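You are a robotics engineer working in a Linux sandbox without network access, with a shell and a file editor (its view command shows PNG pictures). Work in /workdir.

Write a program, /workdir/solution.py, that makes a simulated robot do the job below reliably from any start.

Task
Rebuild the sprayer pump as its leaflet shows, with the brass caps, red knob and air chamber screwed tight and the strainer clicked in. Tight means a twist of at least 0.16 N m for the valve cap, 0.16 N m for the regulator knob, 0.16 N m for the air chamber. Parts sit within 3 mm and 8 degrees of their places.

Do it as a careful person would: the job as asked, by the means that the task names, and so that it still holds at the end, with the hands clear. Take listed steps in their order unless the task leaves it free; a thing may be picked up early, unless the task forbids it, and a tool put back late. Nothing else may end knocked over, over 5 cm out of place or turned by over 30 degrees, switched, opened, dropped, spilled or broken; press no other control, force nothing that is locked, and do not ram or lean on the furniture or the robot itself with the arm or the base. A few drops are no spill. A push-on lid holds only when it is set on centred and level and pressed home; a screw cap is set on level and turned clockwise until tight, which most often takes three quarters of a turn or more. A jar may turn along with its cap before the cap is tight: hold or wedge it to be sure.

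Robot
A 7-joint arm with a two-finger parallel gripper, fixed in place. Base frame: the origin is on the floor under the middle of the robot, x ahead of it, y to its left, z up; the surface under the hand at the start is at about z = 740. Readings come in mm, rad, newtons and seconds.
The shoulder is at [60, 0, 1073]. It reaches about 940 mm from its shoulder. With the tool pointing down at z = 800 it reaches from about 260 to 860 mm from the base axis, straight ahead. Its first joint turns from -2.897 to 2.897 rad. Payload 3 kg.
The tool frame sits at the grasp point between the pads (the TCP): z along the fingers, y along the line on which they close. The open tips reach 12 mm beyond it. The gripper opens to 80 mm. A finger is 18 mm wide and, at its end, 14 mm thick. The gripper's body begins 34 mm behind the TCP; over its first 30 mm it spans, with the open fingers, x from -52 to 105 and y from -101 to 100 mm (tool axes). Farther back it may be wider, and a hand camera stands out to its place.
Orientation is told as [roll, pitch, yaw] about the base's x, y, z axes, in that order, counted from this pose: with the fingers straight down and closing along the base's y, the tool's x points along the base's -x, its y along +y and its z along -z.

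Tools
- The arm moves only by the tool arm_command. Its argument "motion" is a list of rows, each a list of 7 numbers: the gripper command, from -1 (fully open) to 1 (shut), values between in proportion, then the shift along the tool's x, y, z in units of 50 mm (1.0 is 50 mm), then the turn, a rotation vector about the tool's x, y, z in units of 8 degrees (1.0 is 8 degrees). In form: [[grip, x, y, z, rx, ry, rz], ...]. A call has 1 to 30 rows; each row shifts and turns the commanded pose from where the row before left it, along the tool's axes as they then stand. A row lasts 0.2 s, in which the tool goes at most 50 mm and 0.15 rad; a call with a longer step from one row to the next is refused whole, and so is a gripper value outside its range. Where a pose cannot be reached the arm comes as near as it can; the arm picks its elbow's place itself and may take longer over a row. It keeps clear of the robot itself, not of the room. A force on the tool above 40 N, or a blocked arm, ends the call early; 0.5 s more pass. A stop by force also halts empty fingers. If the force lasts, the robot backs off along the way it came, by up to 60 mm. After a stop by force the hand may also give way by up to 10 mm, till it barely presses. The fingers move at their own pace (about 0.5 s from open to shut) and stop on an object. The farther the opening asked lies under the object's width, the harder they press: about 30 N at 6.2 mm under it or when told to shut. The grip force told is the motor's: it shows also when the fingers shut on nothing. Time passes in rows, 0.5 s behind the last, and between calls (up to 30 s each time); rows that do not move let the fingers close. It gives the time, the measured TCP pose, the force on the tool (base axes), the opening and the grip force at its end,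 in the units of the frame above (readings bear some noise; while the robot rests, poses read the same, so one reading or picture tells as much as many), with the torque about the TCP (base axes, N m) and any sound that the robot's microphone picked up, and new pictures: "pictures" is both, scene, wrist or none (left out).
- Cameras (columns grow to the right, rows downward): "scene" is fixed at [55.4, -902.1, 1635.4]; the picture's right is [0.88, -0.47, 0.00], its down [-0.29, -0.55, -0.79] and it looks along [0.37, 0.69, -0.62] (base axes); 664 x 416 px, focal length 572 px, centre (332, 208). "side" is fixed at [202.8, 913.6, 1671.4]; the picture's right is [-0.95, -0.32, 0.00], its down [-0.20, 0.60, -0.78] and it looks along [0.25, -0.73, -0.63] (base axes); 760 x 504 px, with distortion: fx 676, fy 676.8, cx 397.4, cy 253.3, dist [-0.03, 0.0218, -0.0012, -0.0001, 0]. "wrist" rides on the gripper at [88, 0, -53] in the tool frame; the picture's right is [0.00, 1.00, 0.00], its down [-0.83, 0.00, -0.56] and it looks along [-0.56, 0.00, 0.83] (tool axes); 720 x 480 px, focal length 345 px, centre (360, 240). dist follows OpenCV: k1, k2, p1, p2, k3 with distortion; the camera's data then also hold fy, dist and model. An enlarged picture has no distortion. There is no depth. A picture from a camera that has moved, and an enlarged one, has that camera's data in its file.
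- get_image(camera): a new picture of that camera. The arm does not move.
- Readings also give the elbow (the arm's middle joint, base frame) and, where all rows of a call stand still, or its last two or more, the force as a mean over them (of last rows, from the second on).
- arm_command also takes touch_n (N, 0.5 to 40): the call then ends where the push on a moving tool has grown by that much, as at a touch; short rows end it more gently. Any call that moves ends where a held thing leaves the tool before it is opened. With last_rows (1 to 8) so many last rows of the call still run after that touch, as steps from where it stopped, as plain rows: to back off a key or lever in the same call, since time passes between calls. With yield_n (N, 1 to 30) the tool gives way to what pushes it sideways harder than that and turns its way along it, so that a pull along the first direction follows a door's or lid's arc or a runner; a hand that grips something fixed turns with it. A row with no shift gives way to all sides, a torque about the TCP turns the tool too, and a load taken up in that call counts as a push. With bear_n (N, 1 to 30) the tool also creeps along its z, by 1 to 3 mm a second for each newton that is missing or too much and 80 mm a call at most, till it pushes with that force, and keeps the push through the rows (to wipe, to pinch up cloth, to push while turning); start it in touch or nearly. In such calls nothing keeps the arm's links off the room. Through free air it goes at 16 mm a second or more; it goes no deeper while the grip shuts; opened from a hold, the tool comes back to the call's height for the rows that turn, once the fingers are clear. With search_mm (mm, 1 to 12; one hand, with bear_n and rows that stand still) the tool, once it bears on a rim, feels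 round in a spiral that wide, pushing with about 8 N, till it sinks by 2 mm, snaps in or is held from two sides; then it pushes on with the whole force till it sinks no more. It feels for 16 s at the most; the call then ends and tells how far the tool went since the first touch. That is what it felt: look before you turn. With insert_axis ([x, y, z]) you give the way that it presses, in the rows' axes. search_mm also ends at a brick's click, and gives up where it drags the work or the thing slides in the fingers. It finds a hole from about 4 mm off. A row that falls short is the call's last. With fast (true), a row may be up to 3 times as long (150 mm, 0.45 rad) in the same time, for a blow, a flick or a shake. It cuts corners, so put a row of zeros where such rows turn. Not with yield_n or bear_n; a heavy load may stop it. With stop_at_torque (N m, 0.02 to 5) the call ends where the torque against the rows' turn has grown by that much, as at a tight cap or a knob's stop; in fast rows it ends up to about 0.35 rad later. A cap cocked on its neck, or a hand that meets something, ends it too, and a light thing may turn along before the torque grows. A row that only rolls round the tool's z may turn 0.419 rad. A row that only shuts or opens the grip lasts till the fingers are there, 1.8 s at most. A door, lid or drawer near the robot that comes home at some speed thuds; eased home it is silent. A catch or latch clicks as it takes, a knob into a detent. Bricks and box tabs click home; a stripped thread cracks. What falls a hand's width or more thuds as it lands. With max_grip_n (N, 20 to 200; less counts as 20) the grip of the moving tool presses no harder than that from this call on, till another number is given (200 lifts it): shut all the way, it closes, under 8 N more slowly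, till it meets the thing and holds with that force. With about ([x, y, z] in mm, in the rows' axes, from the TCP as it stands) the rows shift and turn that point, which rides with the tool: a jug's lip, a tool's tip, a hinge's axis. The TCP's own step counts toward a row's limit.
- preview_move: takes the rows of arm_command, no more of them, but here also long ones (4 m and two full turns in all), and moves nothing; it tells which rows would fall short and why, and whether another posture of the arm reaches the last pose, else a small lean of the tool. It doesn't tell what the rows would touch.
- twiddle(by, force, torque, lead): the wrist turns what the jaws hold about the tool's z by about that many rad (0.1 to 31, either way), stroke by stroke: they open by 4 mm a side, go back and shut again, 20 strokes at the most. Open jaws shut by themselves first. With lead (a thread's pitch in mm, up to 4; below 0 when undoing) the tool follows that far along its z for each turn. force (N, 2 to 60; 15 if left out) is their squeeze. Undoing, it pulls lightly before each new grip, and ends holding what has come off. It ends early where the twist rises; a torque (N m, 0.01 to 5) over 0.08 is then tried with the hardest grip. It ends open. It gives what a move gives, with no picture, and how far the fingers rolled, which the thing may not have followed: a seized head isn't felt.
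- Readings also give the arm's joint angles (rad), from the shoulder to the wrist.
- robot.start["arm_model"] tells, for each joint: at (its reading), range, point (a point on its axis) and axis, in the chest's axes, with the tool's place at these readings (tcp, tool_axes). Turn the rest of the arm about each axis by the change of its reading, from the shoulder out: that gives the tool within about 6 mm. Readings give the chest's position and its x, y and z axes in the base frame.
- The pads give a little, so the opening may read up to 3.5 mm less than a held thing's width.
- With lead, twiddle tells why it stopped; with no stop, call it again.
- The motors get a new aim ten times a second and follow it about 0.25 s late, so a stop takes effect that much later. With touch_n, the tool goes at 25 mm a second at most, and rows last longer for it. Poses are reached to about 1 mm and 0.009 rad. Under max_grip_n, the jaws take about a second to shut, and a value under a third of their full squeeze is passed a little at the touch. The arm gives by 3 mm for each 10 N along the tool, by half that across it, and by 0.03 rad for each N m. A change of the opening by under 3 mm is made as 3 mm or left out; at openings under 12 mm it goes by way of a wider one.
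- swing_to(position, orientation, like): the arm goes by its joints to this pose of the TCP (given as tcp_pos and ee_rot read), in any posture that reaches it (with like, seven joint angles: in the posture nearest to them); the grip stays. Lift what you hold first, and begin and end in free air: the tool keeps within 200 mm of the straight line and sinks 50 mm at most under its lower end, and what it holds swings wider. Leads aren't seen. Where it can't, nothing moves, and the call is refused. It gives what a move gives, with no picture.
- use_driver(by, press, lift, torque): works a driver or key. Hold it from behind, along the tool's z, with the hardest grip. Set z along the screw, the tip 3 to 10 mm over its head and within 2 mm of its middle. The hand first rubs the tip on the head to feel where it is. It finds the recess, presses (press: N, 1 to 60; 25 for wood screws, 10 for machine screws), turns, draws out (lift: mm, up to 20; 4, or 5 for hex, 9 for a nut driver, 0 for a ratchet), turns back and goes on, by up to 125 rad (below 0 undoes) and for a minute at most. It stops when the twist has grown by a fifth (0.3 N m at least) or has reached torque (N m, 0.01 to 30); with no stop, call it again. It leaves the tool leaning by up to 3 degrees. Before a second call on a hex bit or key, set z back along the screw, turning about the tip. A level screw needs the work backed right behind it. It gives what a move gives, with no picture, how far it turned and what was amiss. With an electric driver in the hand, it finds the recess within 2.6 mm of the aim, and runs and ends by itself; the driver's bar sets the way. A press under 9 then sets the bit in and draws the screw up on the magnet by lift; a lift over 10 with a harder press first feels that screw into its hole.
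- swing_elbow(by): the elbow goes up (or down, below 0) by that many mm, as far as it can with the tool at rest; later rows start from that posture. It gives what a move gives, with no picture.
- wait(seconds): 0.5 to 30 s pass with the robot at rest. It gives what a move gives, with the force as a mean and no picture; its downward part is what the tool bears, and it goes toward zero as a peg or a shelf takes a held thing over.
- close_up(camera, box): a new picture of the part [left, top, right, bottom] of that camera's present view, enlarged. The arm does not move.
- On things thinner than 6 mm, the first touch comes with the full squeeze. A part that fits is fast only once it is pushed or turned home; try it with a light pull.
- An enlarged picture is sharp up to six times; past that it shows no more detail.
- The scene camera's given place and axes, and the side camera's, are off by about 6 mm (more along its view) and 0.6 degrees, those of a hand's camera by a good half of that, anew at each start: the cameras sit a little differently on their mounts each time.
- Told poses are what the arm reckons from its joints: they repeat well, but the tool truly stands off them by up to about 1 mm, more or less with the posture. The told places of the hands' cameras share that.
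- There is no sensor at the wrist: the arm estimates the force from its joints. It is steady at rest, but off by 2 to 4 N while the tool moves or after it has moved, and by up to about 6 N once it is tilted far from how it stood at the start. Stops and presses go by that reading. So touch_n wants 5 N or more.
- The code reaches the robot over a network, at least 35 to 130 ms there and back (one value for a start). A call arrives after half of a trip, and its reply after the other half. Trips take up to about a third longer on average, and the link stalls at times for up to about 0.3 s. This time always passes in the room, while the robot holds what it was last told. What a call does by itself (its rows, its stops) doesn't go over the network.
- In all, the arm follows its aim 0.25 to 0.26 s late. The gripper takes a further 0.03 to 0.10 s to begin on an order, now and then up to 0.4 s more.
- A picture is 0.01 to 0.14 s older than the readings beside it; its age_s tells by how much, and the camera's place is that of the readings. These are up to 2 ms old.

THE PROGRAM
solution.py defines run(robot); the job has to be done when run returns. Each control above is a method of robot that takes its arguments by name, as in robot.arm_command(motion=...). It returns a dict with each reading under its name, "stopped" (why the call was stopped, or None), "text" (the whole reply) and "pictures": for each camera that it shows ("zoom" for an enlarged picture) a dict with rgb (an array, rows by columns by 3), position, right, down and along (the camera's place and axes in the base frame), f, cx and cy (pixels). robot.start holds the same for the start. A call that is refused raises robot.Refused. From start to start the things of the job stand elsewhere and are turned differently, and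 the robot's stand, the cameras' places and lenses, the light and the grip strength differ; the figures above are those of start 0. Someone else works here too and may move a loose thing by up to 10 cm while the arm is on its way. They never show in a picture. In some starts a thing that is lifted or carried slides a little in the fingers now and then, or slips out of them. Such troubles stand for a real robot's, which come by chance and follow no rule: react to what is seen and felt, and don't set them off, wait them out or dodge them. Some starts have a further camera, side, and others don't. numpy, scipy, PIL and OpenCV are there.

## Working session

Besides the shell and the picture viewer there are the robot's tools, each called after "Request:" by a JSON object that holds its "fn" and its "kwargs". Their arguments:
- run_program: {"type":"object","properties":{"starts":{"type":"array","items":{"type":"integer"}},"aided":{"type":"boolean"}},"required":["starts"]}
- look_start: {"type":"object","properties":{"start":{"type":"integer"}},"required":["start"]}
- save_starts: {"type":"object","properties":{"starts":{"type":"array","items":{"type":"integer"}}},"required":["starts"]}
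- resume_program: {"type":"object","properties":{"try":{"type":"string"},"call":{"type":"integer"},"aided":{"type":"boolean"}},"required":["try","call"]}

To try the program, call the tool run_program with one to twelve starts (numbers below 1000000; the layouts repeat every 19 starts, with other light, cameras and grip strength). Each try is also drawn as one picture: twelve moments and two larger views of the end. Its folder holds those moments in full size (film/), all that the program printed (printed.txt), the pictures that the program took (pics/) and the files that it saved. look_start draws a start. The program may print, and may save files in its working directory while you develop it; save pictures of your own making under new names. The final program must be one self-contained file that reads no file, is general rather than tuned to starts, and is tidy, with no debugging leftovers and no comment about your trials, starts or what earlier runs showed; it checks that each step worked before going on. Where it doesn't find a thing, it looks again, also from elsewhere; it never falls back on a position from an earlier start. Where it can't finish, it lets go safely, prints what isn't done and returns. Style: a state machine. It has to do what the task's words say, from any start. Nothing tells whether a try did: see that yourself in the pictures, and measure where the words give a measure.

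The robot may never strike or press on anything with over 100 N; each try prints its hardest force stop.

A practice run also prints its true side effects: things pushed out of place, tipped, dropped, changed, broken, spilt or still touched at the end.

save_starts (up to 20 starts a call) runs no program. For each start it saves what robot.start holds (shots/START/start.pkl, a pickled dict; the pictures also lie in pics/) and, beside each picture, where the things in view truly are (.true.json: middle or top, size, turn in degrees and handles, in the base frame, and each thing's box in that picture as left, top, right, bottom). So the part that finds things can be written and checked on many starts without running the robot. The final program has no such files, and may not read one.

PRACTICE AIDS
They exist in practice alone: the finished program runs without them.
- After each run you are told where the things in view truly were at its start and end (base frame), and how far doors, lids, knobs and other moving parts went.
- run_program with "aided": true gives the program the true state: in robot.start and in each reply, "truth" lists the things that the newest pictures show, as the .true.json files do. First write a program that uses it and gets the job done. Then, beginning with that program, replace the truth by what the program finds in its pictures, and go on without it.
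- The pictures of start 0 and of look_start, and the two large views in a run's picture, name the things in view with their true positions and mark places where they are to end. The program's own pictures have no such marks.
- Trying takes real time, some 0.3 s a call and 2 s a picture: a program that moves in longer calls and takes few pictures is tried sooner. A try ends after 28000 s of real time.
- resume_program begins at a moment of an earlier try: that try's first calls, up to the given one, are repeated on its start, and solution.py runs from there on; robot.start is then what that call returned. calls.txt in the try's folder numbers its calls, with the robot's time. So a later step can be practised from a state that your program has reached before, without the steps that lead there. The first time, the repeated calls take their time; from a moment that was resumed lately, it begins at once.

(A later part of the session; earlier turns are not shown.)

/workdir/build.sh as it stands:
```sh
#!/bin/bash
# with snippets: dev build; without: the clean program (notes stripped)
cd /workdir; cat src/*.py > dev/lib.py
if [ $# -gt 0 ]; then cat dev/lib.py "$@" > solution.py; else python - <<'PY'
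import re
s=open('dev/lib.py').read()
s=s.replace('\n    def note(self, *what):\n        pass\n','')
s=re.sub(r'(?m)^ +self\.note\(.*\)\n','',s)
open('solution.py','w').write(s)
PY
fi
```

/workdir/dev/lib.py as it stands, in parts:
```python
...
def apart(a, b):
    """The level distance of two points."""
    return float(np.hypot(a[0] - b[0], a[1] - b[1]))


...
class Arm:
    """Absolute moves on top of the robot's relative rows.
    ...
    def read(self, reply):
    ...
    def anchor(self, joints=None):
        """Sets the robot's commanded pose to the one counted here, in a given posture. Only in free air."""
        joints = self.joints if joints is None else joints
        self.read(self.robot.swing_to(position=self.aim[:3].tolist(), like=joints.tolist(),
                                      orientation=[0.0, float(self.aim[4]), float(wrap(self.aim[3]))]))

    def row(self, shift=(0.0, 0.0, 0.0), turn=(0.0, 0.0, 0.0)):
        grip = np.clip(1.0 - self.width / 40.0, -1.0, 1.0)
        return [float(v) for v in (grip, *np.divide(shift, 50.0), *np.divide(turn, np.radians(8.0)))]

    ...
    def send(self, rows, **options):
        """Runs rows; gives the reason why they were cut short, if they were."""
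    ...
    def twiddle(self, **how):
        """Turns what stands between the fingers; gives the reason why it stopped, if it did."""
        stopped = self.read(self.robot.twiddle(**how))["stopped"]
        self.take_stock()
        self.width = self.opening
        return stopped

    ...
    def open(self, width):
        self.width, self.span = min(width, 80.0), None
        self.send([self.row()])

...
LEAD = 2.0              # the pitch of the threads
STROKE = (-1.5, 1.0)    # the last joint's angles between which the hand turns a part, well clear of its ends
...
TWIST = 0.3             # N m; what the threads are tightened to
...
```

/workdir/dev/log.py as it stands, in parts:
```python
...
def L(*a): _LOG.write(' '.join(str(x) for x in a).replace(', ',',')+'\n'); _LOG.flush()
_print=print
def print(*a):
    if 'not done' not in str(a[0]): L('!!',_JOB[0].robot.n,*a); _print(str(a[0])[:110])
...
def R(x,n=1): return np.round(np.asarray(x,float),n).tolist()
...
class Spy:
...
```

Request:
{"fn": "resume_program", "kwargs": {"try": "049_start112", "call": 708}}

```text
start 112: the program ran to its end; ended at 1340 s after 12 calls; force stops 0; side effects: pump knob is still touched; picture: runs/053_start112/film.png
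truly, at the start (base frame, mm): valve seat middle [536.0, 213.0, 744.0], turned 10.0 degrees; valve ball middle [779.0, 206.0, 748.0], turned 66.0 degrees; valve seat middle [565.0, -114.0, 744.0], turned -72.0 degrees; valve ball middle [563.0, 284.0, 748.0], turned 114.0 degrees; valve seat middle [709.0, 223.0, 744.0], turned -167.0 degrees; valve ball middle [569.0, -208.0, 748.0], turned 158.0 degrees; valve seat middle [532.0, -14.0, 744.0], turned 84.0 degrees; valve ball middle [826.0, 362.0, 748.0], turned 98.0 degrees; valve cage middle [642.0, 375.0, 751.0], turned 38.0 degrees; valve cage middle [776.0, 92.0, 751.0], turned -4.0 degrees; valve cage middle [428.0, 55.0, 751.0], turned -47.0 degrees; regulator plunger middle [755.0, -155.0, 754.0], turned -29.0 degrees; regulator spring middle [733.0, 287.0, 751.0], turned 95.0 degrees; sealing ring middle [680.0, -185.0, 757.0], turned -90.0 degrees; valve cap middle [785.0, -354.0, 751.0], turned -75.0 degrees; valve cap middle [572.0, -353.0, 751.0], turned -93.0 degrees
truly, at the end (base frame, mm): sealing ring middle [680.0, -185.0, 757.0], turned -90.0 degrees; valve cap middle [630.0, -74.0, 786.0], turned -74.0 degrees; valve cap middle [630.0, 54.0, 786.0], turned -91.0 degrees; valve cap middle [630.0, -10.0, 786.0], turned 170.0 degrees; regulator knob middle [698.0, 62.0, 802.0], turned 1.0 degrees; air chamber middle [490.0, -392.0, 762.0], turned 88.0 degrees; inlet strainer middle [772.0, -94.0, 756.0], turned 148.0 degrees; sprayer pump leaflet middle [924.0, -10.0, 873.0], turned -90.0 degrees
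```

```bash
cd /workdir && cat runs/053_start112/log.txt | cut -c1-250; cut -c1-130 runs/053_start112/trace.txt | head -14
```

```text
  #1 twiddle the twist at the wrist rose to the torque asked for {'fingers rolled': 1.484}
orig o37.0 shift 4.2 | x+ False F[22.0,10.0,-7.0] off 2.8 o42.8 | x- False F[6.0,21.0,-4.0] off 2.3 o41.4 | down False F[2.0,30.0,8.0] off 6.6 o50.4 | roll False F[-2.0,9.0,0.0] off 4.7 o46.8
1 1323.1 twiddle ['by','force','torque','lead'] [697.9,62.1,811.0] [0.0,0.002,-0.145] o57.1 g0.0 F[-1.0,-0.1,0.3] T[0.03,-0.28,0.1
2 1324.4 arm_command [] [697.9,62.1,811.0] [0.0,0.002,-0.145] o37.0 g24.8 F[-1.0,0.0,0.2] T[0.03,-0.28,0.08] j[0.12,0.65,-0.03,1.8
3 1325.6 arm_command [] [697.9,62.1,811.0] [0.0,0.002,-0.147] o37.0 g24.7 F[-0.8,-0.3,0.4] T[0.03,-0.26,0.29] j[0.12,0.65,-0.03,1.
4 1326.6 arm_command [] [698.3,66.3,811.0] [-0.002,0.0,-0.147] o45.4 g0.0 F[2.5,4.8,-1.2] T[0.11,-0.01,0.24] j[0.13,0.65,-0.03,1.8
5 1328.3 arm_command ['touch_n'] [698.1,65.6,811.4] [0.002,-0.002,-0.145] o44.0 g0.2 F[22.1,9.5,-7.3] T[0.18,0.1,0.24] j[0.13,0.65
6 1329.9 arm_command [] [698.2,64.9,811.1] [0.004,-0.003,-0.141] o42.8 g0.1 F[26.6,14.8,-8.7] T[0.17,0.18,0.28] j[0.12,0.64,-0.02,
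7 1331.7 arm_command ['touch_n'] [698.2,64.6,811.1] [0.002,0.003,-0.143] o42.3 g0.1 F[6.4,20.7,-3.8] T[0.0,-0.13,0.29] j[0.12,0.65
8 1333.0 arm_command [] [697.9,64.4,811.2] [0.002,0.003,-0.143] o41.4 g0.0 F[8.5,24.6,-3.9] T[-0.01,-0.07,0.22] j[0.12,0.65,-0.02,
9 1334.8 arm_command ['touch_n'] [697.9,64.0,811.1] [-0.003,0.005,-0.148] o40.9 g0.1 F[1.7,29.8,8.5] T[-0.3,-0.11,0.24] j[0.13,0.6
10 1336.7 arm_command [] [696.2,55.7,808.6] [0.004,0.003,-0.162] o50.4 g9.9 F[-4.6,20.1,5.1] T[0.12,-0.28,0.14] j[0.12,0.65,-0.03,
11 1338.4 arm_command ['touch_n','stop_at_torque'] [697.2,56.6,807.2] [-0.002,0.01,-0.347] o48.2 g3.2 F[-1.6,8.6,0.3] T[0.15,-0.1,
12 1340.4 arm_command [] [698.3,57.4,811.6] [-0.002,0.004,-0.154] o46.8 g0.5 F[-1.9,1.2,-1.8] T[-0.12,-0.41,-0.07] j[0.12,0.65,-0.
```

```bash
cd /workdir && cat > dev/res2.py <<'EOF'
# resume snippet: repeats the last stroke on the knob with a trace
def run(robot):
    spy=Spy(robot)
    arm=Arm(spy)
    def trial(tag,pre,width,twist,**opt):
        arm.open(pre); p=arm.pos.copy(); yaw=arm.reply['ee_rot'][2]
        arm.width=width; arm.send([arm.row()]*3,**opt); o=arm.opening; g=arm.reply['gripper_force']; t=arm.reply['ft_torque'][2]
        if opt: arm.send([arm.row()],max_grip_n=200.0)
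        if twist: arm.send([arm.row(turn=(0,0,0.01)),arm.row(),arm.row()])
        t=arm.reply['ft_torque'][2]-t
        if twist==2: arm.send([arm.row(turn=(0,0,-0.01)),arm.row()])
        arm.open(46.2); d=apart(p,arm.pos)
        L(tag,f'yaw {yaw} o{o} g{g} twist {t:.2f} shift {d:.1f}')
        if twist==1 and d<2: arm.send([arm.row(turn=(0,0,-0.01)),arm.row()])
        return d<2
    try:
        st=arm.twiddle(by=float(max(STROKE[1] - arm.joints[6], 0.3)), force=20.0, torque=TWIST, lead=LEAD)
        for a in [('near soft',41.0,30.2,0),('near soft tw2',41.0,30.2,2),('near soft tw1',41.0,30.2,1),('near shut',41.0,0.0,0),('near shut tw2',41.0,0.0,2),('near shut tw1',41.0,0.0,1),('far soft',57.0,30.2,0),('far soft tw',57.0,30.2,1),('far shut',57.0,0.0,0),('far shut tw2',57.0,0.0,2),('far shut tw1',57.0,0.0,1)]:
            if not (trial(*a) and trial(*a)): break
    except Exception as e: _print(e, arm.reply['text'][:900])
EOF
./build.sh dev/log.py dev/res2.py
```

```text
(no output)
```

Request:
{"fn": "resume_program", "kwargs": {"try": "049_start112", "call": 708}}

```text
start 112: the program ran to its end; ended at 1326 s after 4 calls; force stops 0; side effects: pump knob is still touched; picture: runs/054_start112/film.png
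truly, at the start (base frame, mm): valve seat middle [536.0, 213.0, 744.0], turned 10.0 degrees; valve ball middle [779.0, 206.0, 748.0], turned 66.0 degrees; valve seat middle [565.0, -114.0, 744.0], turned -72.0 degrees; valve ball middle [563.0, 284.0, 748.0], turned 114.0 degrees; valve seat middle [709.0, 223.0, 744.0], turned -167.0 degrees; valve ball middle [569.0, -208.0, 748.0], turned 158.0 degrees; valve seat middle [532.0, -14.0, 744.0], turned 84.0 degrees; valve ball middle [826.0, 362.0, 748.0], turned 98.0 degrees; valve cage middle [642.0, 375.0, 751.0], turned 38.0 degrees; valve cage middle [776.0, 92.0, 751.0], turned -4.0 degrees; valve cage middle [428.0, 55.0, 751.0], turned -47.0 degrees; regulator plunger middle [755.0, -155.0, 754.0], turned -29.0 degrees; regulator spring middle [733.0, 287.0, 751.0], turned 95.0 degrees; sealing ring middle [680.0, -185.0, 757.0], turned -90.0 degrees; valve cap middle [785.0, -354.0, 751.0], turned -75.0 degrees; valve cap middle [572.0, -353.0, 751.0], turned -93.0 degrees
truly, at the end (base frame, mm): sealing ring middle [680.0, -185.0, 757.0], turned -90.0 degrees; valve cap middle [630.0, -74.0, 786.0], turned -74.0 degrees; valve cap middle [630.0, 54.0, 786.0], turned -91.0 degrees; valve cap middle [630.0, -10.0, 786.0], turned 170.0 degrees; regulator knob middle [698.0, 62.0, 802.0], turned 2.0 degrees; air chamber middle [490.0, -392.0, 762.0], turned 88.0 degrees; inlet strainer middle [772.0, -94.0, 756.0], turned 148.0 degrees; sprayer pump leaflet middle [924.0, -10.0, 873.0], turned -90.0 degrees
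```

```bash
cd /workdir && cat runs/054_start112/log.txt | cut -c1-250
```

```text
  #1 twiddle the twist at the wrist rose to the torque asked for {'fingers rolled': 1.484}
near soft yaw -0.145 o36.7 g19.8 twist 0.00 shift 4.3
```

```bash
cd /workdir; cat > dev/res2.py <<'EOF'
# resume snippet: repeats the last stroke on the knob with a trace
def run(robot):
    spy=Spy(robot)
    arm=Arm(spy)
    def trial(tag,axis,angle,pivot=1.0):
        p=arm.pos.copy(); yaw=arm.reply['ee_rot'][2]
        arm.width=0.0; arm.send([arm.row()]*3)
        arm.open(46.2); d=apart(p,arm.pos); s=f'{tag} yaw {yaw} shift {d:.1f}'
        if d>2:
            off=(arm.pos-p)@arm.axes
            arm.send([arm.row(-off),arm.row()]); s+=f' pull F{R(arm.force,0)} off {apart(p,arm.pos):.1f}'
            about=[0.0,-np.sign(off[1])*arm.opening/2*pivot,0.0]
            for sg in (1,-1):
                t=np.array(axis)*angle/4*sg
                st=arm.send([arm.row(turn=t)]*4+[arm.row()],about=about); s+=f' | {st} F{R(arm.force,0)} T{arm.reply["ft_torque"]} o{arm.opening}'
                st=arm.send([arm.row(turn=-t)]*4+[arm.row()],about=about); s+=f' back F{R(arm.force,0)} off {apart(p,arm.pos):.1f} o{arm.opening}'
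                if apart(p,arm.pos)<1.5: break
        L(s)
        if apart(p,arm.pos)>1.5: return False
        arm.aim=home.copy(); arm.anchor()
        return True
    try:
        st=arm.twiddle(by=float(max(STROKE[1] - arm.joints[6], 0.3)), force=20.0, torque=TWIST, lead=LEAD)
        home=arm.aim.copy()
        for a in [('z.2',(0,0,1),0.2),('x.12',(1,0,0),0.12),('z.1',(0,0,1),0.1),('roll',(0,0,1),0.15,0.0),('y.15',(0,1,0),0.15)]:
            if not (trial(*a) and trial(*a)): break
    except Exception as e: _print(e, arm.reply['text'][:900])
EOF
./build.sh dev/log.py dev/res2.py
```

```text
(no output)
```

Request:
{"fn": "resume_program", "kwargs": {"try": "049_start112", "call": 708}}

```text
start 112: the program ran to its end; ended at 1333 s after 8 calls; force stops 0; side effects: none; picture: runs/055_start112/film.png
truly, at the start (base frame, mm): valve seat middle [536.0, 213.0, 744.0], turned 10.0 degrees; valve ball middle [779.0, 206.0, 748.0], turned 66.0 degrees; valve seat middle [565.0, -114.0, 744.0], turned -72.0 degrees; valve ball middle [563.0, 284.0, 748.0], turned 114.0 degrees; valve seat middle [709.0, 223.0, 744.0], turned -167.0 degrees; valve ball middle [569.0, -208.0, 748.0], turned 158.0 degrees; valve seat middle [532.0, -14.0, 744.0], turned 84.0 degrees; valve ball middle [826.0, 362.0, 748.0], turned 98.0 degrees; valve cage middle [642.0, 375.0, 751.0], turned 38.0 degrees; valve cage middle [776.0, 92.0, 751.0], turned -4.0 degrees; valve cage middle [428.0, 55.0, 751.0], turned -47.0 degrees; regulator plunger middle [755.0, -155.0, 754.0], turned -29.0 degrees; regulator spring middle [733.0, 287.0, 751.0], turned 95.0 degrees; sealing ring middle [680.0, -185.0, 757.0], turned -90.0 degrees; valve cap middle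 [785.0, -354.0, 751.0], turned -75.0 degrees; valve cap middle [572.0, -353.0, 751.0], turned -93.0 degrees
truly, at the end (base frame, mm): sealing ring middle [680.0, -185.0, 757.0], turned -90.0 degrees; valve cap middle [630.0, -74.0, 786.0], turned -74.0 degrees; valve cap middle [630.0, 54.0, 786.0], turned -91.0 degrees; valve cap middle [630.0, -10.0, 786.0], turned 170.0 degrees; regulator knob middle [698.0, 62.0, 802.0], turned 1.0 degrees; air chamber middle [490.0, -392.0, 762.0], turned 88.0 degrees; inlet strainer middle [772.0, -94.0, 756.0], turned 148.0 degrees; sprayer pump leaflet middle [924.0, -10.0, 873.0], turned -90.0 degrees
```

```bash
cd /workdir && cat runs/055_start112/log.txt | cut -c1-350
```

```text
  #1 twiddle the twist at the wrist rose to the torque asked for {'fingers rolled': 1.484}
z.2 yaw -0.145 shift 4.3 pull F[6.0,13.0,-3.0] off 3.6 | None F[-0.0,-0.0,-1.0] T[-0.12,-0.18,0.07] o46.8 back F[-1.0,-1.0,-1.0] off 4.5 o46.8 | None F[0.0,-1.0,-1.0] T[0.08,-0.09,0.1] o46.8 back F[-0.0,-1.0,-1.0] off 4.4 o46.8
```

```bash
cd /workdir && python - <<'EOF'
s=open('dev/res2.py').read()
s=s.replace("arm.send([arm.row(-off),arm.row()]); ","")
open('dev/res2.py','w').write(s)
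EOF
./build.sh dev/log.py dev/res2.py
```

```text
(no output)
```

Request:
{"fn": "resume_program", "kwargs": {"try": "049_start112", "call": 708}}

```text
start 112: the program ran to its end; ended at 1332 s after 7 calls; force stops 0; side effects: pump knob is still touched; picture: runs/056_start112/film.png
truly, at the start (base frame, mm): valve seat middle [536.0, 213.0, 744.0], turned 10.0 degrees; valve ball middle [779.0, 206.0, 748.0], turned 66.0 degrees; valve seat middle [565.0, -114.0, 744.0], turned -72.0 degrees; valve ball middle [563.0, 284.0, 748.0], turned 114.0 degrees; valve seat middle [709.0, 223.0, 744.0], turned -167.0 degrees; valve ball middle [569.0, -208.0, 748.0], turned 158.0 degrees; valve seat middle [532.0, -14.0, 744.0], turned 84.0 degrees; valve ball middle [826.0, 362.0, 748.0], turned 98.0 degrees; valve cage middle [642.0, 375.0, 751.0], turned 38.0 degrees; valve cage middle [776.0, 92.0, 751.0], turned -4.0 degrees; valve cage middle [428.0, 55.0, 751.0], turned -47.0 degrees; regulator plunger middle [755.0, -155.0, 754.0], turned -29.0 degrees; regulator spring middle [733.0, 287.0, 751.0], turned 95.0 degrees; sealing ring middle [680.0, -185.0, 757.0], turned -90.0 degrees; valve cap middle [785.0, -354.0, 751.0], turned -75.0 degrees; valve cap middle [572.0, -353.0, 751.0], turned -93.0 degrees
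truly, at the end (base frame, mm): sealing ring middle [680.0, -185.0, 757.0], turned -90.0 degrees; valve cap middle [630.0, -74.0, 786.0], turned -74.0 degrees; valve cap middle [630.0, 54.0, 786.0], turned -91.0 degrees; valve cap middle [630.0, -10.0, 786.0], turned 170.0 degrees; regulator knob middle [698.0, 62.0, 802.0], turned 10.0 degrees; air chamber middle [490.0, -392.0, 762.0], turned 88.0 degrees; inlet strainer middle [772.0, -94.0, 756.0], turned 148.0 degrees; sprayer pump leaflet middle [924.0, -10.0, 873.0], turned -90.0 degrees
```

```bash
cd /workdir && cat runs/056_start112/log.txt | cut -c1-300; cat src/60_plan.py
```

```text
  #1 twiddle the twist at the wrist rose to the torque asked for {'fingers rolled': 1.484}
z.2 yaw -0.145 shift 4.3 pull F[3.0,6.0,-2.0] off 4.3 | None F[-1.0,8.0,-2.0] T[-0.33,-0.1,0.66] o45.4 back F[11.0,7.0,-4.0] off 4.9 o45.1 | None F[25.0,9.0,-9.0] T[0.08,0.24,-0.08] o45.4 back F[11.0,7.0,-3.0] off 4.7 o45.1

# ------------------------------------------------------------------------------------ planning

# How each kind is held to be fitted: the height of the fingertips over its foot, and its width there.
FIT_HOLD = {SEAT: (4.5, 22.0), BALL: (4.0, 16.0), CAGE: (15.5, 22.0), CAP: (6.0, 36.8), PLUNGER: (14.0, 11.8),
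            SPRING: (8.0, 20.6), KNOB: (16.0, 37.0), STRAINER: (33.5, 13.0), RING: (6.0, 7.0), CHAMBER: (38.0, 43.8)}
RING_WALL = 16.3        # the ring is pinched by its wall, this far from its middle
# The stretch of each kind, along its axis, by which it is moved about the table.
WAIST = {SEAT: (0.5, 8.5), BALL: (5.5, 10.5), CAGE: (1.0, 21.0), CAP: (1.0, 21.0), PLUNGER: (0.5, 10.0),
         SPRING: (1.0, 21.0), KNOB: (2.0, 38.0), STRAINER: (22.0, 31.0), RING: (0.0, 4.0), CHAMBER: (2.0, 58.0)}
# How far each kind may lean when it is let go and still come to stand, or to lie.
STANDS_FROM = {SEAT: 0.8, CAGE: 0.45, CAP: 0.6, PLUNGER: 0.6, SPRING: 0.45, KNOB: 0.35, STRAINER: 0.08, CHAMBER: 0.08}
LIES_FROM = {CAGE: 0.45, CAP: 0.3, KNOB: 0.45}
MARGINS = (7.0, 4.5, 2.5, 1.0)
PITCHES = np.arange(-5, 12) * 0.1
PAD_SPOTS = np.array([(0.0, 0.0, 1.0), (0.0, 0.0, 7.0), (-5.0, 0.0, 8.5), (3.0, 0.0, 9.5), (6.0, 0.0, 9.5)])
HAND_BODY = np.vstack([lattice((-32.0, -102.0, -100.0), (32.0, 102.0, -34.0), 13.0),
                       lattice((-25.0, -32.0, -40.0), (25.0, 25.0, 4.0), 12.0) @ CAMERA_AXES.T + CAMERA_AT,
                       lattice((32.0, -15.0, -110.0), (80.0, 15.0, -68.0), 15.0),
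                       lattice((-52.0, -40.0, -110.0), (-32.0, 40.0, -44.0), 13.0)])


@lru_cache(maxsize=64)
def hand_points(opening):
    """Points all over the hand, in the tool's frame."""
    finger = np.vstack([lattice((-9.0, 0.0, -5.0), (9.0, 14.0, TIP), 4.7)] + [
        lattice((-10.0, 0.0, z), (10.0, 14.0 + (-5.0 - z) * 0.68, z), 6.0) for z in (-11.0, -18.0, -26.0)])
    finger = finger + (0.0, opening / 2, 0.0)
    return np.vstack([finger, finger * (1.0, -1.0, 1.0), HAND_BODY])


def placed(points, pose):
    return pose[:3] + points @ tool_axes(*pose[3:]).T


def lowest_tip(pitch):
    """How far the fingertips reach below the TCP."""
    return TIP * np.cos(pitch) + 9.0 * abs(np.sin(pitch))


def in_hand(part, pos, axes):
    """A part's place in the tool's frame."""
    return replace(part, centre=(part.centre - pos) @ axes, axis=part.axis @ axes)


def in_room(held, pos, axes):
    return replace(held, centre=pos + axes @ held.centre, axis=axes @ held.axis)


def yaws_round(point, step=np.radians(10.0)):
    """All yaws, the most comfortable at a point first."""
    turns = np.arange(-np.pi, np.pi, step) + YAW_MIDDLE
    return bearing(point) + turns[np.argsort(abs(turns))]


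def yaw_at(point, yaw):
    """The same yaw, counted so that the last joint gets to it at a point."""
    middle = bearing(point) + YAW_MIDDLE
    return middle + wrap(yaw - middle)


class Purpose(Enum):
    FIT = auto()        # the part goes straight to the pump
    STAND = auto()      # it is stood up on the table
    LAY = auto()        # it is upside down, and is laid on its side to be stood up next
    SHIFT = auto()      # it is put where it is easier to get at


@lru_cache(maxsize=None)
def hand_depth(pitch):
    """How far the hand's body reaches below the TCP."""
    return -np.min(HAND_BODY @ tool_axes(0.0, pitch)[2])


def resting_height(held, pitch):
    """The height of the TCP over the table at which a held part, or else the fingertips, all but touch it."""
    return max(0.3 - in_room(held, np.zeros(3), tool_axes(0.0, pitch)).bottom, 1.5 + lowest_tip(pitch))


def turned_pitches(held, purpose, room):
    """The pitches from which a held part would come to stand, or to lie, each with its lean; the surest first.

    They leave so much room under the hand's body.
    """
    exact, leeway, drop = np.arctan2(held.axis[0], -held.axis[2]), STANDS_FROM[held.kind], 0.0
    if purpose is Purpose.LAY:
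        exact, leeway, drop = exact - np.copysign(np.pi / 2, exact), LIES_FROM[held.kind], 6.0
    for lean in np.arange(0.0, leeway + 0.01, 0.04):
        pitch = exact - np.sign(exact) * lean
        if -0.7 < pitch < 1.25 and hand_depth(round(pitch, 2)) + room < resting_height(held, pitch) + drop:
            yield pitch, lean


@dataclass
class Grasp:
    purpose: Purpose
    pose: np.ndarray
    span: float         # the part's width between the pads
    merit: float
    opening: float      # between the fingers as they go down round the part


class Planner:
    """Finds grasps, places and ways on which the arm touches nothing."""

    def __init__(self, kinematics, bench):
        self.kinematics, self.bench = kinematics, bench
        self.thorough = False       # whether to search finely, and to make do with hardly any room

    def terrains(self, blocks):
        return {margin: Terrain(self.bench.pump, blocks, margin) for margin in MARGINS + (0.1,) * self.thorough}

    def reaches(self, pose, terrain):
        """The joint angles for a pose, if there are any that keep the wrist and forearm clear."""
        joints = self.kinematics.solve(pose)
        return joints if joints is not None and terrain.shortfall(self.kinematics.links(joints)) <= 0 else None

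    def best(self, grasps, terrains, accept=lambda grasp: True):
        """The best of some grasps, by merit and by the room round the open fingers."""
        rated = []
        for grasp in grasps:
            if self.kinematics.out_of_range(grasp.pose):
                continue
            fitting = []
            for margin, terrain in reversed(terrains.items()):
                opening = min(round(grasp.opening + 2.0 * np.clip(margin + 1.5, 2.0, 6.0)), 80)
                if terrain.shortfall(placed(hand_points(opening), grasp.pose)) > 0:
                    break
                fitting = [replace(grasp, merit=grasp.merit + 3.0 * np.log(margin), opening=opening)]
            rated += fitting
        for grasp in sorted(rated, key=lambda g: -g.merit)[:250]:
            if (self.reaches(grasp.pose, terrains[MARGINS[1]]) is not None and self.kinematics.rises_from(grasp.pose)
                    and accept(grasp)):
                return grasp
        return None

    def grasp(self, part, near_yaw=None, shift_only=False, without=()):
        """The best way to pick a part up, or None."""
        terrains = self.terrains(self.bench.blocks([part, *without]))

        def comfort(yaw):
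            return -0.4 * abs(yaw - bearing(part.centre)) + (near_yaw is not None and abs(yaw - near_yaw) < 0.12)

        grasp = None
        if part.kind is RING or (part.upright and not shift_only):
            purpose = Purpose.SHIFT if shift_only else Purpose.FIT
            grasp = self.best(self.from_above(part, purpose, comfort), terrains,
                              lambda g: self.kinematics.reaches_past(g.pose, 10.0))
        elif not shift_only:
            grasp = self.best(self.turning(part, comfort), terrains)
        return grasp or self.best(self.slanted(part, Purpose.SHIFT, comfort) + self.endwise(part, comfort), terrains)

    def blockers(self, part):
        """The loose parts that must go before a part can be picked up, the nearest first."""
        others = [other for other in self.bench.loose if other is not part]
        others.sort(key=lambda other: apart(other.centre, part.centre))
        for other in others[:5]:
            if self.grasp(part, without=[other]) is not None:
                return [other]
        grasp = self.grasp(part, without=others)
        if grasp is None:
            return []
        points = np.vstack([placed(hand_points(grasp.opening), grasp.pose),
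                            self.kinematics.links(self.kinematics.solve(grasp.pose))])
        return [other for other in others
                if Terrain(self.bench.pump, self.bench.blocks_of(other), MARGINS[1]).shortfall(points) > 0]

    def from_above(self, part, purpose, comfort):
        """Grasps with the fingers straight down, as a part is held to be fitted."""
        tips, span = FIT_HOLD[part.kind]
        pos = part.at(max(tips, self.bench.pump.origin[2] + 1.3 - part.bottom) + TIP)
        return [Grasp(purpose, make_pose(pos + tool_axes(yaw)[:, 1] * aside, yaw), span, comfort(yaw), span)
                for yaw in yaws_round(pos) for aside in ((RING_WALL, -RING_WALL) if part.kind is RING else (0.0,))]

    def slanted(self, part, purpose, comfort):
        """Grasps at any slant that take a part by its waist. To shift a lying one, they may be a little askew."""
        (low, high), span = WAIST[part.kind], 2.0 * part.kind.radius
        waist = np.array([part.at(height) for height in np.linspace(low, high, 29)])
        spots = waist[[14, 22] if high - low < 30.0 else [3, 11, 17, 22, 27]]
        if part.lying:
            skews = (0.0, -0.2, 0.2, -0.4, 0.4) if purpose is Purpose.SHIFT else (0.0,)
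            along = np.arctan2(part.axis[1], part.axis[0])
            yaws = [(yaw_at(part.centre, along + turn + skew), abs(skew)) for turn in (0.0, np.pi) for skew in skews]
        else:
            yaws = [(yaw, 0.0) for yaw in yaws_round(part.centre, np.radians(3.0 if self.thorough else 10.0))]
        floor, points, grasps = part.bottom, part.points(), []
        for (yaw, skew), pitch in product(yaws, PITCHES):
            axes, room = tool_axes(yaw, pitch), span / np.cos(skew) + 18.0 * np.tan(skew)
            if self.kinematics.out_of_range(make_pose(part.centre - 15.0 * axes[:, 2], yaw, pitch)):
                continue
            merit = comfort(yaw) - 5.0 * skew - max(2.0 * pitch, -6.0 * pitch) * (purpose is Purpose.SHIFT)
            for spot, on_pad in product(spots, PAD_SPOTS * (np.copysign(1.0, pitch), 1.0, 1.0)):
                pos = spot - axes @ on_pad
                pos[2] = max(pos[2], floor + 2.0 + lowest_tip(pitch))
                x, _, z = ((waist - pos) @ axes).T
                covered = np.mean((abs(x) < 8.5) & (z > -5.0) & (z < TIP - 1.0)) * (high - low)
                if covered >= 3.5 and np.min((points - pos) @ axes[:, 2]) > -30.0:
                    hold = 0.3 * min(covered, 12.0) - 0.06 * on_pad[2] - 0.05 * apart(spot, part.centre)
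                    grasps.append(Grasp(purpose, make_pose(pos, yaw, pitch), span, merit + hold, room))
        return grasps

    def endwise(self, part, comfort):
        """Grasps that take a lying part by its ends. The pads sit off its axis, to bear on a hollow foot's wall."""
        yaws = [yaw_at(part.centre, np.arctan2(part.axis[1], part.axis[0]) + turn) for turn in (-np.pi / 2, np.pi / 2)]
        return [Grasp(Purpose.SHIFT, make_pose(part.centre - tool_axes(yaw, pitch) @ (-4.0, 0.0, 8.0), yaw, pitch),
                      part.kind.height, comfort(yaw) - 4.0 - 2.0 * abs(pitch), part.kind.height)
                for yaw, pitch in product(yaws, PITCHES) if part.lying]

    def at_port(self, part):
        """The best grasp on a part that stands on its port, with the fingers wide enough for one that leans."""
        grasps = self.from_above(part, Purpose.SHIFT, lambda yaw: -0.4 * abs(yaw - bearing(part.centre)))
        grasps += [replace(grasp, merit=grasp.merit + 8.0, opening=grasp.opening + 14.0) for grasp in grasps]
        return self.best(grasps, self.terrains(self.bench.blocks()))

    def fishing(self, cloud, holds, tried):
        """The best grasp by one of some holds on a cloud of points: a deep one, at a yaw not yet tried."""
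        terrains, grasps = self.terrains(self.bench.blocks()), []
        for hold, pitch in product(holds, PITCHES[:-2]):
            axes, repeats = tool_axes(hold.yaw, pitch), sum(abs(np.sin(hold.yaw - old)) < 0.35 for old in tried)
            comfort = hold.merit - 0.4 * abs(hold.yaw - bearing(hold.point)) - 3.0 * abs(pitch) - 4.0 * repeats
            for aside, depth in product((0.0, -3.0, 3.0, -7.0, 7.0), (-1.5, 0.5, 4.0, 8.0, 13.0)):
                pose = make_pose(hold.point + axes @ (aside, 0.0, depth - TIP), hold.yaw, pitch)
                x, y, z = ((cloud - pose[:3]) @ axes).T
                under_fingers = np.mean((abs(x) < 9.5) & (abs(abs(y) - hold.width / 2 - 9.0) < 7.0) & (z < TIP + 2.0))
                merit = comfort + 5.0 * np.log(depth + 2.5) - 0.4 * abs(aside) - 300.0 * under_fingers
                grasps.append(Grasp(Purpose.SHIFT, pose, hold.least, merit, hold.width))

        def can_shut(grasp):
            points = np.vstack([hand_points(round(width)) for width in (grasp.span, (grasp.span + grasp.opening) / 2)])
            return terrains[min(terrains)].shortfall(placed(points, grasp.pose)) <= 0

        return self.best(grasps, terrains, can_shut)

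    def dragging(self, part, goal):
        """The best way to set the shut fingertips on the top of a part, to draw it towards a goal."""
        top = part.at(part.kind.height + 2.0) + UP * TIP
        way, yaw = unit(at_height(goal - top, 0.0)), yaw_at(top, self.bench.pump.heading)
        return self.best([Grasp(Purpose.SHIFT, make_pose(top + way * ahead, yaw), 0.0, -ahead, 0.0)
                          for ahead in np.arange(2.0, 13.0, 2.0)], self.terrains(self.bench.blocks()))

    def turning(self, part, comfort):
        """Grasps from which a lying part can be stood up, or one that is upside down be laid on its side."""
        grasps = []
        for grasp in self.slanted(part, Purpose.LAY if part.inverted else Purpose.STAND, comfort):
            held = in_hand(part, grasp.pose[:3], tool_axes(*grasp.pose[3:]))
            for _, lean in islice(turned_pitches(held, grasp.purpose, 3.5), 1):
                grasps.append(replace(grasp, merit=grasp.merit - 3.0 * lean))
        return grasps

    def put_down(self, held, purpose, now):
        """The pose in which to let a held part go, at a clear spot within easy reach."""
        pump = self.bench.pump
        room, clear = self.bench.terrain(32.0), self.bench.terrain(5.0)
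        spots = [pump.place((x, y, 0.0)) for x in np.arange(-310.0, 0.0, 25.0) for y in np.arange(-380.0, 381.0, 25.0)]
        spots = [spot for spot in spots if 430.0 < np.hypot(*spot[:2]) < 690.0
                 and room.shortfall(spot + UP * 33.0 + np.vstack([circle(12) * held.kind.radius, np.zeros(3)])) <= 0]
        spots.sort(key=lambda spot: apart(spot, now) + 0.7 * apart(spot, pump.origin))
        pitches = [now[4]] if purpose is Purpose.SHIFT else [pitch for pitch, _ in turned_pitches(held, purpose, 2.0)]
        points, dead_ends = hand_points(round(2.0 * held.kind.radius + 14.0)), 0
        for pitch, spot in product(pitches, spots[:60]):
            height = resting_height(held, pitch)
            if purpose is Purpose.LAY:
                height = max(height, hand_depth(round(pitch, 2)) + 2.0)
            easiest = bearing(spot) + now[3] - bearing(now)
            for yaw in sorted(yaws_round(spot, np.radians(20.0)), key=lambda y: abs(y - easiest)):
                pose = make_pose(at_height(spot - tool_axes(yaw, pitch) @ held.centre, spot[2] + height), yaw, pitch)
                if (self.kinematics.out_of_range(pose) or clear.shortfall(placed(points, pose)) > 0
                        or self.reaches(pose, clear) is None):
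                    continue
                part = self.come_to_rest(in_room(held, pose[:3], tool_axes(yaw, pitch)), purpose)
                if dead_ends < 40 and not self.leads_on(part):
                    dead_ends += 1
                elif self.route(now, pose, 2.0 * held.kind.radius, held):
                    return pose
        raise Trouble("there is no room to put the part down")

    def leads_on(self, part):
        """Whether a part that is put down can be taken for its next handling."""
        if part.upright:
            return True
        return self.best(self.turning(part, lambda yaw: 0.0), self.terrains(self.bench.blocks())) is not None

    def come_to_rest(self, part, purpose):
        stands = purpose is Purpose.STAND or part.kind is RING
        axis = UP if stands else part.laid() if purpose is Purpose.LAY else part.axis
        return replace(Part.resting(part.kind, part.centre, axis, self.bench.pump.origin[2]), trust=1.0)

    def stance(self, held, foot, opening, near_yaw):
        """The best upright pose that brings a held part's foot to a place on the pump, with room to let it go."""
        blocks = [block for block in self.bench.blocks() if apart(block.middle, self.bench.pump.local(foot)) > 5.0]
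        stances = [Grasp(Purpose.FIT, make_pose(foot - tool_axes(yaw) @ held.at(0.0), yaw), opening,
                         -0.4 * abs(yaw - near_yaw) - 0.3 * abs(yaw - bearing(foot)), opening - 5.0)
                   for yaw in yaws_round(foot)]
        stance = self.best(stances, self.terrains(blocks))
        if stance is None:
            raise Trouble("there is no room for the hand at the port")
        return stance.pose

    def look_pose(self, spot, yaw, opening, height, off):
        """A pose from which the hand camera looks down on a spot, from as near as it can to a level offset."""
        back = -level(bearing(spot))
        stances = [(yaw, 0.3), (yaw, 0.6), (bearing(spot), 0.3), (bearing(spot) + np.pi, 0.6), (bearing(spot), 0.0)]
        for aside, rise, (yaw, pitch) in product((0.0, 45.0, 90.0, 140.0), (0.0, 50.0, 100.0), stances):
            eye = spot + off + back * aside + UP * (height + rise)
            pose = camera_pose(eye, yaw, pitch)
            x, y, z = (spot - eye) @ tool_axes(yaw, pitch) @ CAMERA_AXES
            if abs(x) < 0.6 * z and -0.42 * z < y < 0.05 * z and self.can_look_from(pose, opening):
                return pose
        raise Trouble("there is no place to look from")

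    def can_look_from(self, pose, opening):
        """Whether the arm can hold a pose with ease, and clear of everything."""
        if self.kinematics.out_of_range(pose + (*level(bearing(pose)) * 12.0, 0.0, 0.0)):
            return False
        terrain = self.bench.airway()
        return (terrain.shortfall(placed(hand_points(round(opening)), pose)) <= 0
                and self.reaches(pose, terrain) is not None)

    def route(self, start, goal, opening, held=None):
        """Poses that lead from start up, across and down to goal, as low as is safe; or None."""
        terrain = self.bench.airway()
        points = hand_points(round(opening))
        points = points if held is None else np.vstack([points, held.points()])

        def eased(pose):
            radius = np.hypot(*pose[:2])
            return pose + (*level(bearing(pose)) * (np.clip(radius, 450.0, 600.0) - radius), 0.0, 0.0)

        def upright(pose):
            return make_pose(eased(pose)[:3], pose[3])

        best = None
        for via in ([], [eased(start)], [eased(goal)], [eased(start), eased(goal)],
                    [upright(start), upright(goal)], [eased(start), upright(start), upright(goal), eased(goal)]):
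            poses = self.skim([start, *via, goal], points, terrain)
            if poses is not None:
                rise = max(pose[2] for pose in poses) - max(start[2], goal[2], poses[0][2], poses[-1][2])
                if best is None or rise < best[0]:
                    best = (rise, poses)
                if rise < 70.0:
                    break
        return None if best is None else best[1]

    def skim(self, waypoints, points, terrain):
        """Poses along waypoints, each raised till it clears the terrain; None if one is out of reach."""
        poses = [waypoints[0]]
        for a, b in zip(waypoints, waypoints[1:]):
            count = int(np.ceil(max(apart(a, b) / 14.0, np.hypot(*(b - a)[3:]) / 0.066, 1.0)))
            poses += [a + (b - a) * (i + 1) / count for i in range(count)]
        poses = np.array(poses)
        joints, needs = self.kinematics.solve(poses[0]), []
        for pose, turn in zip(poses, np.gradient(poses[:, 3] - bearing(poses.T))):
            pose = raised(pose, max(terrain.shortfall(placed(points, pose)), 0.0))
            joints = self.kinematics.solve(pose, joints)
            if joints is None or (joints[5] < 0.25 and abs(pose[4]) > 0.05 and abs(turn) > 0.015):
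                return None             # a slanted tool that turns on a straight wrist would flip it
            needs.append(pose[2] + max(terrain.shortfall(self.kinematics.links(joints)), 0.0))
        steps = abs(np.subtract.outer(np.arange(len(poses)), np.arange(len(poses))))
        poses[:, 2] = np.max(np.array(needs) - 9.0 * np.maximum(steps - 2, 0), axis=1)
        return [*poses[:-1:2], poses[-1]]
```

```bash
cd /workdir && cat > dev/t60.py <<'EOF'
import glob,re,numpy as np
A=[];B=[];n=0
for f in sorted(glob.glob('runs/0[34]*/trace.txt')):
    if int(f[5:8])<31: continue
    rows=[l.split() for l in open(f)]; n+=1
    P=[np.array(eval(r[4])) for r in rows]; O=[float(r[6][1:]) for r in rows]
    last=-99
    for i,r in enumerate(rows):
        if r[2]=='twiddle':
            if i-last>8: home=P[i-1]
            last=i
            d=np.linalg.norm((P[i]-home)[:2]); A.append(d)
            if d>3.5: print('tw',f[5:18],r[0],round(d,1),r[6],r[8])
        elif i-last<6 and O[i]-O[i-1]>6:
            d=np.linalg.norm((P[i]-P[i-1])[:2]); B.append(d)
            if d>1.5: print('open',f[5:18],r[0],round(d,1),r[6],r[8])
print(n,len(A),np.percentile(A,[50,90,99,100]).round(1),len(B),np.percentile(B,[50,90,99,100]).round(1))
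EOF
timeout 300 python dev/t60.py | tail -30
```

```text
tw 032_start60/t 785 5.2 o56.9 F[-0.5,-0.2,-1.0]
tw 040_start89/t 756 4.0 o55.2 F[-0.9,-1.3,1.4]
70 1653 [0.4 1.  1.6 5.2] 155 [0.  0.1 0.2 0.4]
```

```bash
cd /workdir && grep -E "^78[3-9] |^79[01] " runs/032_start60/trace.txt | cut -c1-150 | sed "s/\['by.*lead'\]//"; echo; grep -E "^75[4-9] |^76[0-2] " runs/040_start89/trace.txt | cut -c1-150| sed "s/\['by.*lead'\]//"; grep -n "force" runs/032_start62/log.txt | cut -c1-150
```

```text
783 1488.2 twiddle  [697.9,11.6,809.7] [0.002,0.003,-0.824] o57.4 g0.0 F[-0.6,-0.9,0.4] T[0.02,0.05,0.12] j[0.18,0.65,-0
784 1490.6 arm_command [] [698.0,11.2,809.8] [0.002,-0.005,1.41] o57.4 g0.0 F[0.9,-1.4,-0.9] T[-0.1,0.08,0.0] j[-0.24,0.66,0.26,1.86,-0.26,0.66,-1.23]
785 1499.9 twiddle  [693.8,14.9,810.4] [0.005,0.0,-0.824] o56.9 g0.0 F[-0.5,-0.2,-1.0] T[0.03,0.01,-0.02] j[0.18,0.64,-0
786 1502.2 arm_command [] [693.6,14.6,810.1] [0.0,-0.005,1.418] o56.9 g0.1 F[0.5,-0.6,-1.7] T[0.06,0.03,0.06] j[-0.24,0.65,0.27,1.87,-0.26,0.65,-1.23]
787 1515.3 twiddle  [699.0,14.2,810.8] [0.0,-0.003,1.178] o56.7 g0.1 F[0.0,-0.2,0.0] T[-0.14,0.02,-0.05] j[-0.19,0.66,0.
788 1516.7 arm_command [] [698.9,14.2,810.8] [0.0,-0.003,1.178] o37.6 g30.8 F[-0.1,-0.3,0.0] T[-0.13,0.03,-0.04] j[-0.19,0.66,0.22,1.86,-0.22,0.65,-1.
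789 1517.9 arm_command [] [698.9,14.2,810.8] [0.0,-0.003,1.176] o37.6 g30.9 F[0.0,-0.4,0.0] T[-0.15,0.03,0.21] j[-0.19,0.66,0.22,1.86,-0.22,0.65,-1.02
790 1518.8 arm_command [] [699.0,14.2,810.8] [0.0,-0.004,1.168] o44.7 g0.0 F[-0.2,-0.2,-0.1] T[-0.16,-0.02,-0.04] j[-0.19,0.66,0.22,1.86,-0.22,0.65,-1
791 1519.6 arm_command [] [699.0,14.2,810.8] [0.0,-0.004,1.168] o44.7 g0.1 F[-0.2,-0.2,-0.1] T[-0.17,-0.01,-0.03] j[-0.19,0.66,0.22,1.86,-0.22,0.65,-1

754 1225.8 arm_command [] [393.1,-497.9,798.6] [0.0,0.002,-1.251] o35.8 g37.6 F[0.9,-3.8,2.4] T[0.06,-0.07,0.06] j[-0.7,0.6,-0.27,2.01,0.29,0.56,0.08]
755 1226.6 arm_command [] [393.1,-497.9,798.6] [0.0,0.002,-1.251] o35.8 g37.5 F[1.7,-5.1,-1.2] T[0.04,-0.09,0.06] j[-0.7,0.6,-0.27,2.01,0.29,0.56,0.08
756 1232.5 twiddle  [393.3,-493.9,800.5] [-0.002,-0.005,-2.175] o55.2 g0.2 F[-0.9,-1.3,1.4] T[0.16,-0.24,-0.04] j[-0.52,
757 1233.5 arm_command [] [393.3,-493.9,800.5] [-0.002,-0.005,-2.175] o46.2 g0.0 F[-1.0,-1.3,1.4] T[0.16,-0.25,-0.05] j[-0.52,0.64,-0.45,2.01,0.47,0.6
758 1235.9 arm_command [] [393.3,-493.9,800.1] [0.004,-0.001,0.216] o46.2 g0.1 F[0.2,-0.8,0.3] T[0.08,-0.1,-0.03] j[-0.98,0.57,0.0,2.03,0.0,0.54,-1.2]
759 1244.0 twiddle  [392.1,-499.9,800.5] [-0.001,0.002,-1.987] o55.7 g0.1 F[-0.3,-0.8,1.6] T[-0.03,-0.21,0.03] j[-0.56,0
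760 1244.9 arm_command [] [392.1,-499.9,800.6] [-0.001,0.002,-1.987] o45.6 g0.1 F[-0.5,-0.8,1.6] T[-0.03,-0.22,0.02] j[-0.56,0.64,-0.42,2.0,0.45,0.6,0
761 1247.3 arm_command [] [392.4,-499.4,800.6] [0.0,0.004,0.227] o45.6 g0.1 F[-0.6,-1.4,0.7] T[0.15,-0.17,-0.01] j[-0.97,0.58,-0.01,2.02,0.0,0.55,-1.2
762 1254.8 twiddle  [393.4,-497.3,799.5] [0.005,0.004,-1.993] o55.4 g0.0 F[-0.3,-1.5,0.6] T[0.11,-0.2,0.03] j[-0.55,0.63
114:  #683 twiddle the force on the tool passed its limit at 40 N (the readings are from after the stop); the commanded pose is n {'fingers rolled': 0
```

```bash
cd /workdir; cat > dev/endpics.py <<'EOF'
import sys,glob,cv2,numpy as np
ims=[]
for d in sorted(glob.glob(f'runs/{sys.argv[1]}_start*')):
    im=cv2.imread(d+'/film.png')[600:1000,660:1260].copy()
    im=cv2.resize(im,(480,320),interpolation=cv2.INTER_AREA)
    cv2.putText(im,d.split('start')[1],(5,25),0,0.9,(255,255,255),2); ims.append(im)
while len(ims)%4: ims.append(np.zeros_like(ims[0]))
cv2.imwrite('dev/m.png',np.vstack([np.hstack(ims[i:i+4]) for i in range(0,len(ims),4)]))
EOF
python dev/endpics.py 049
```

```text
(no output)
```

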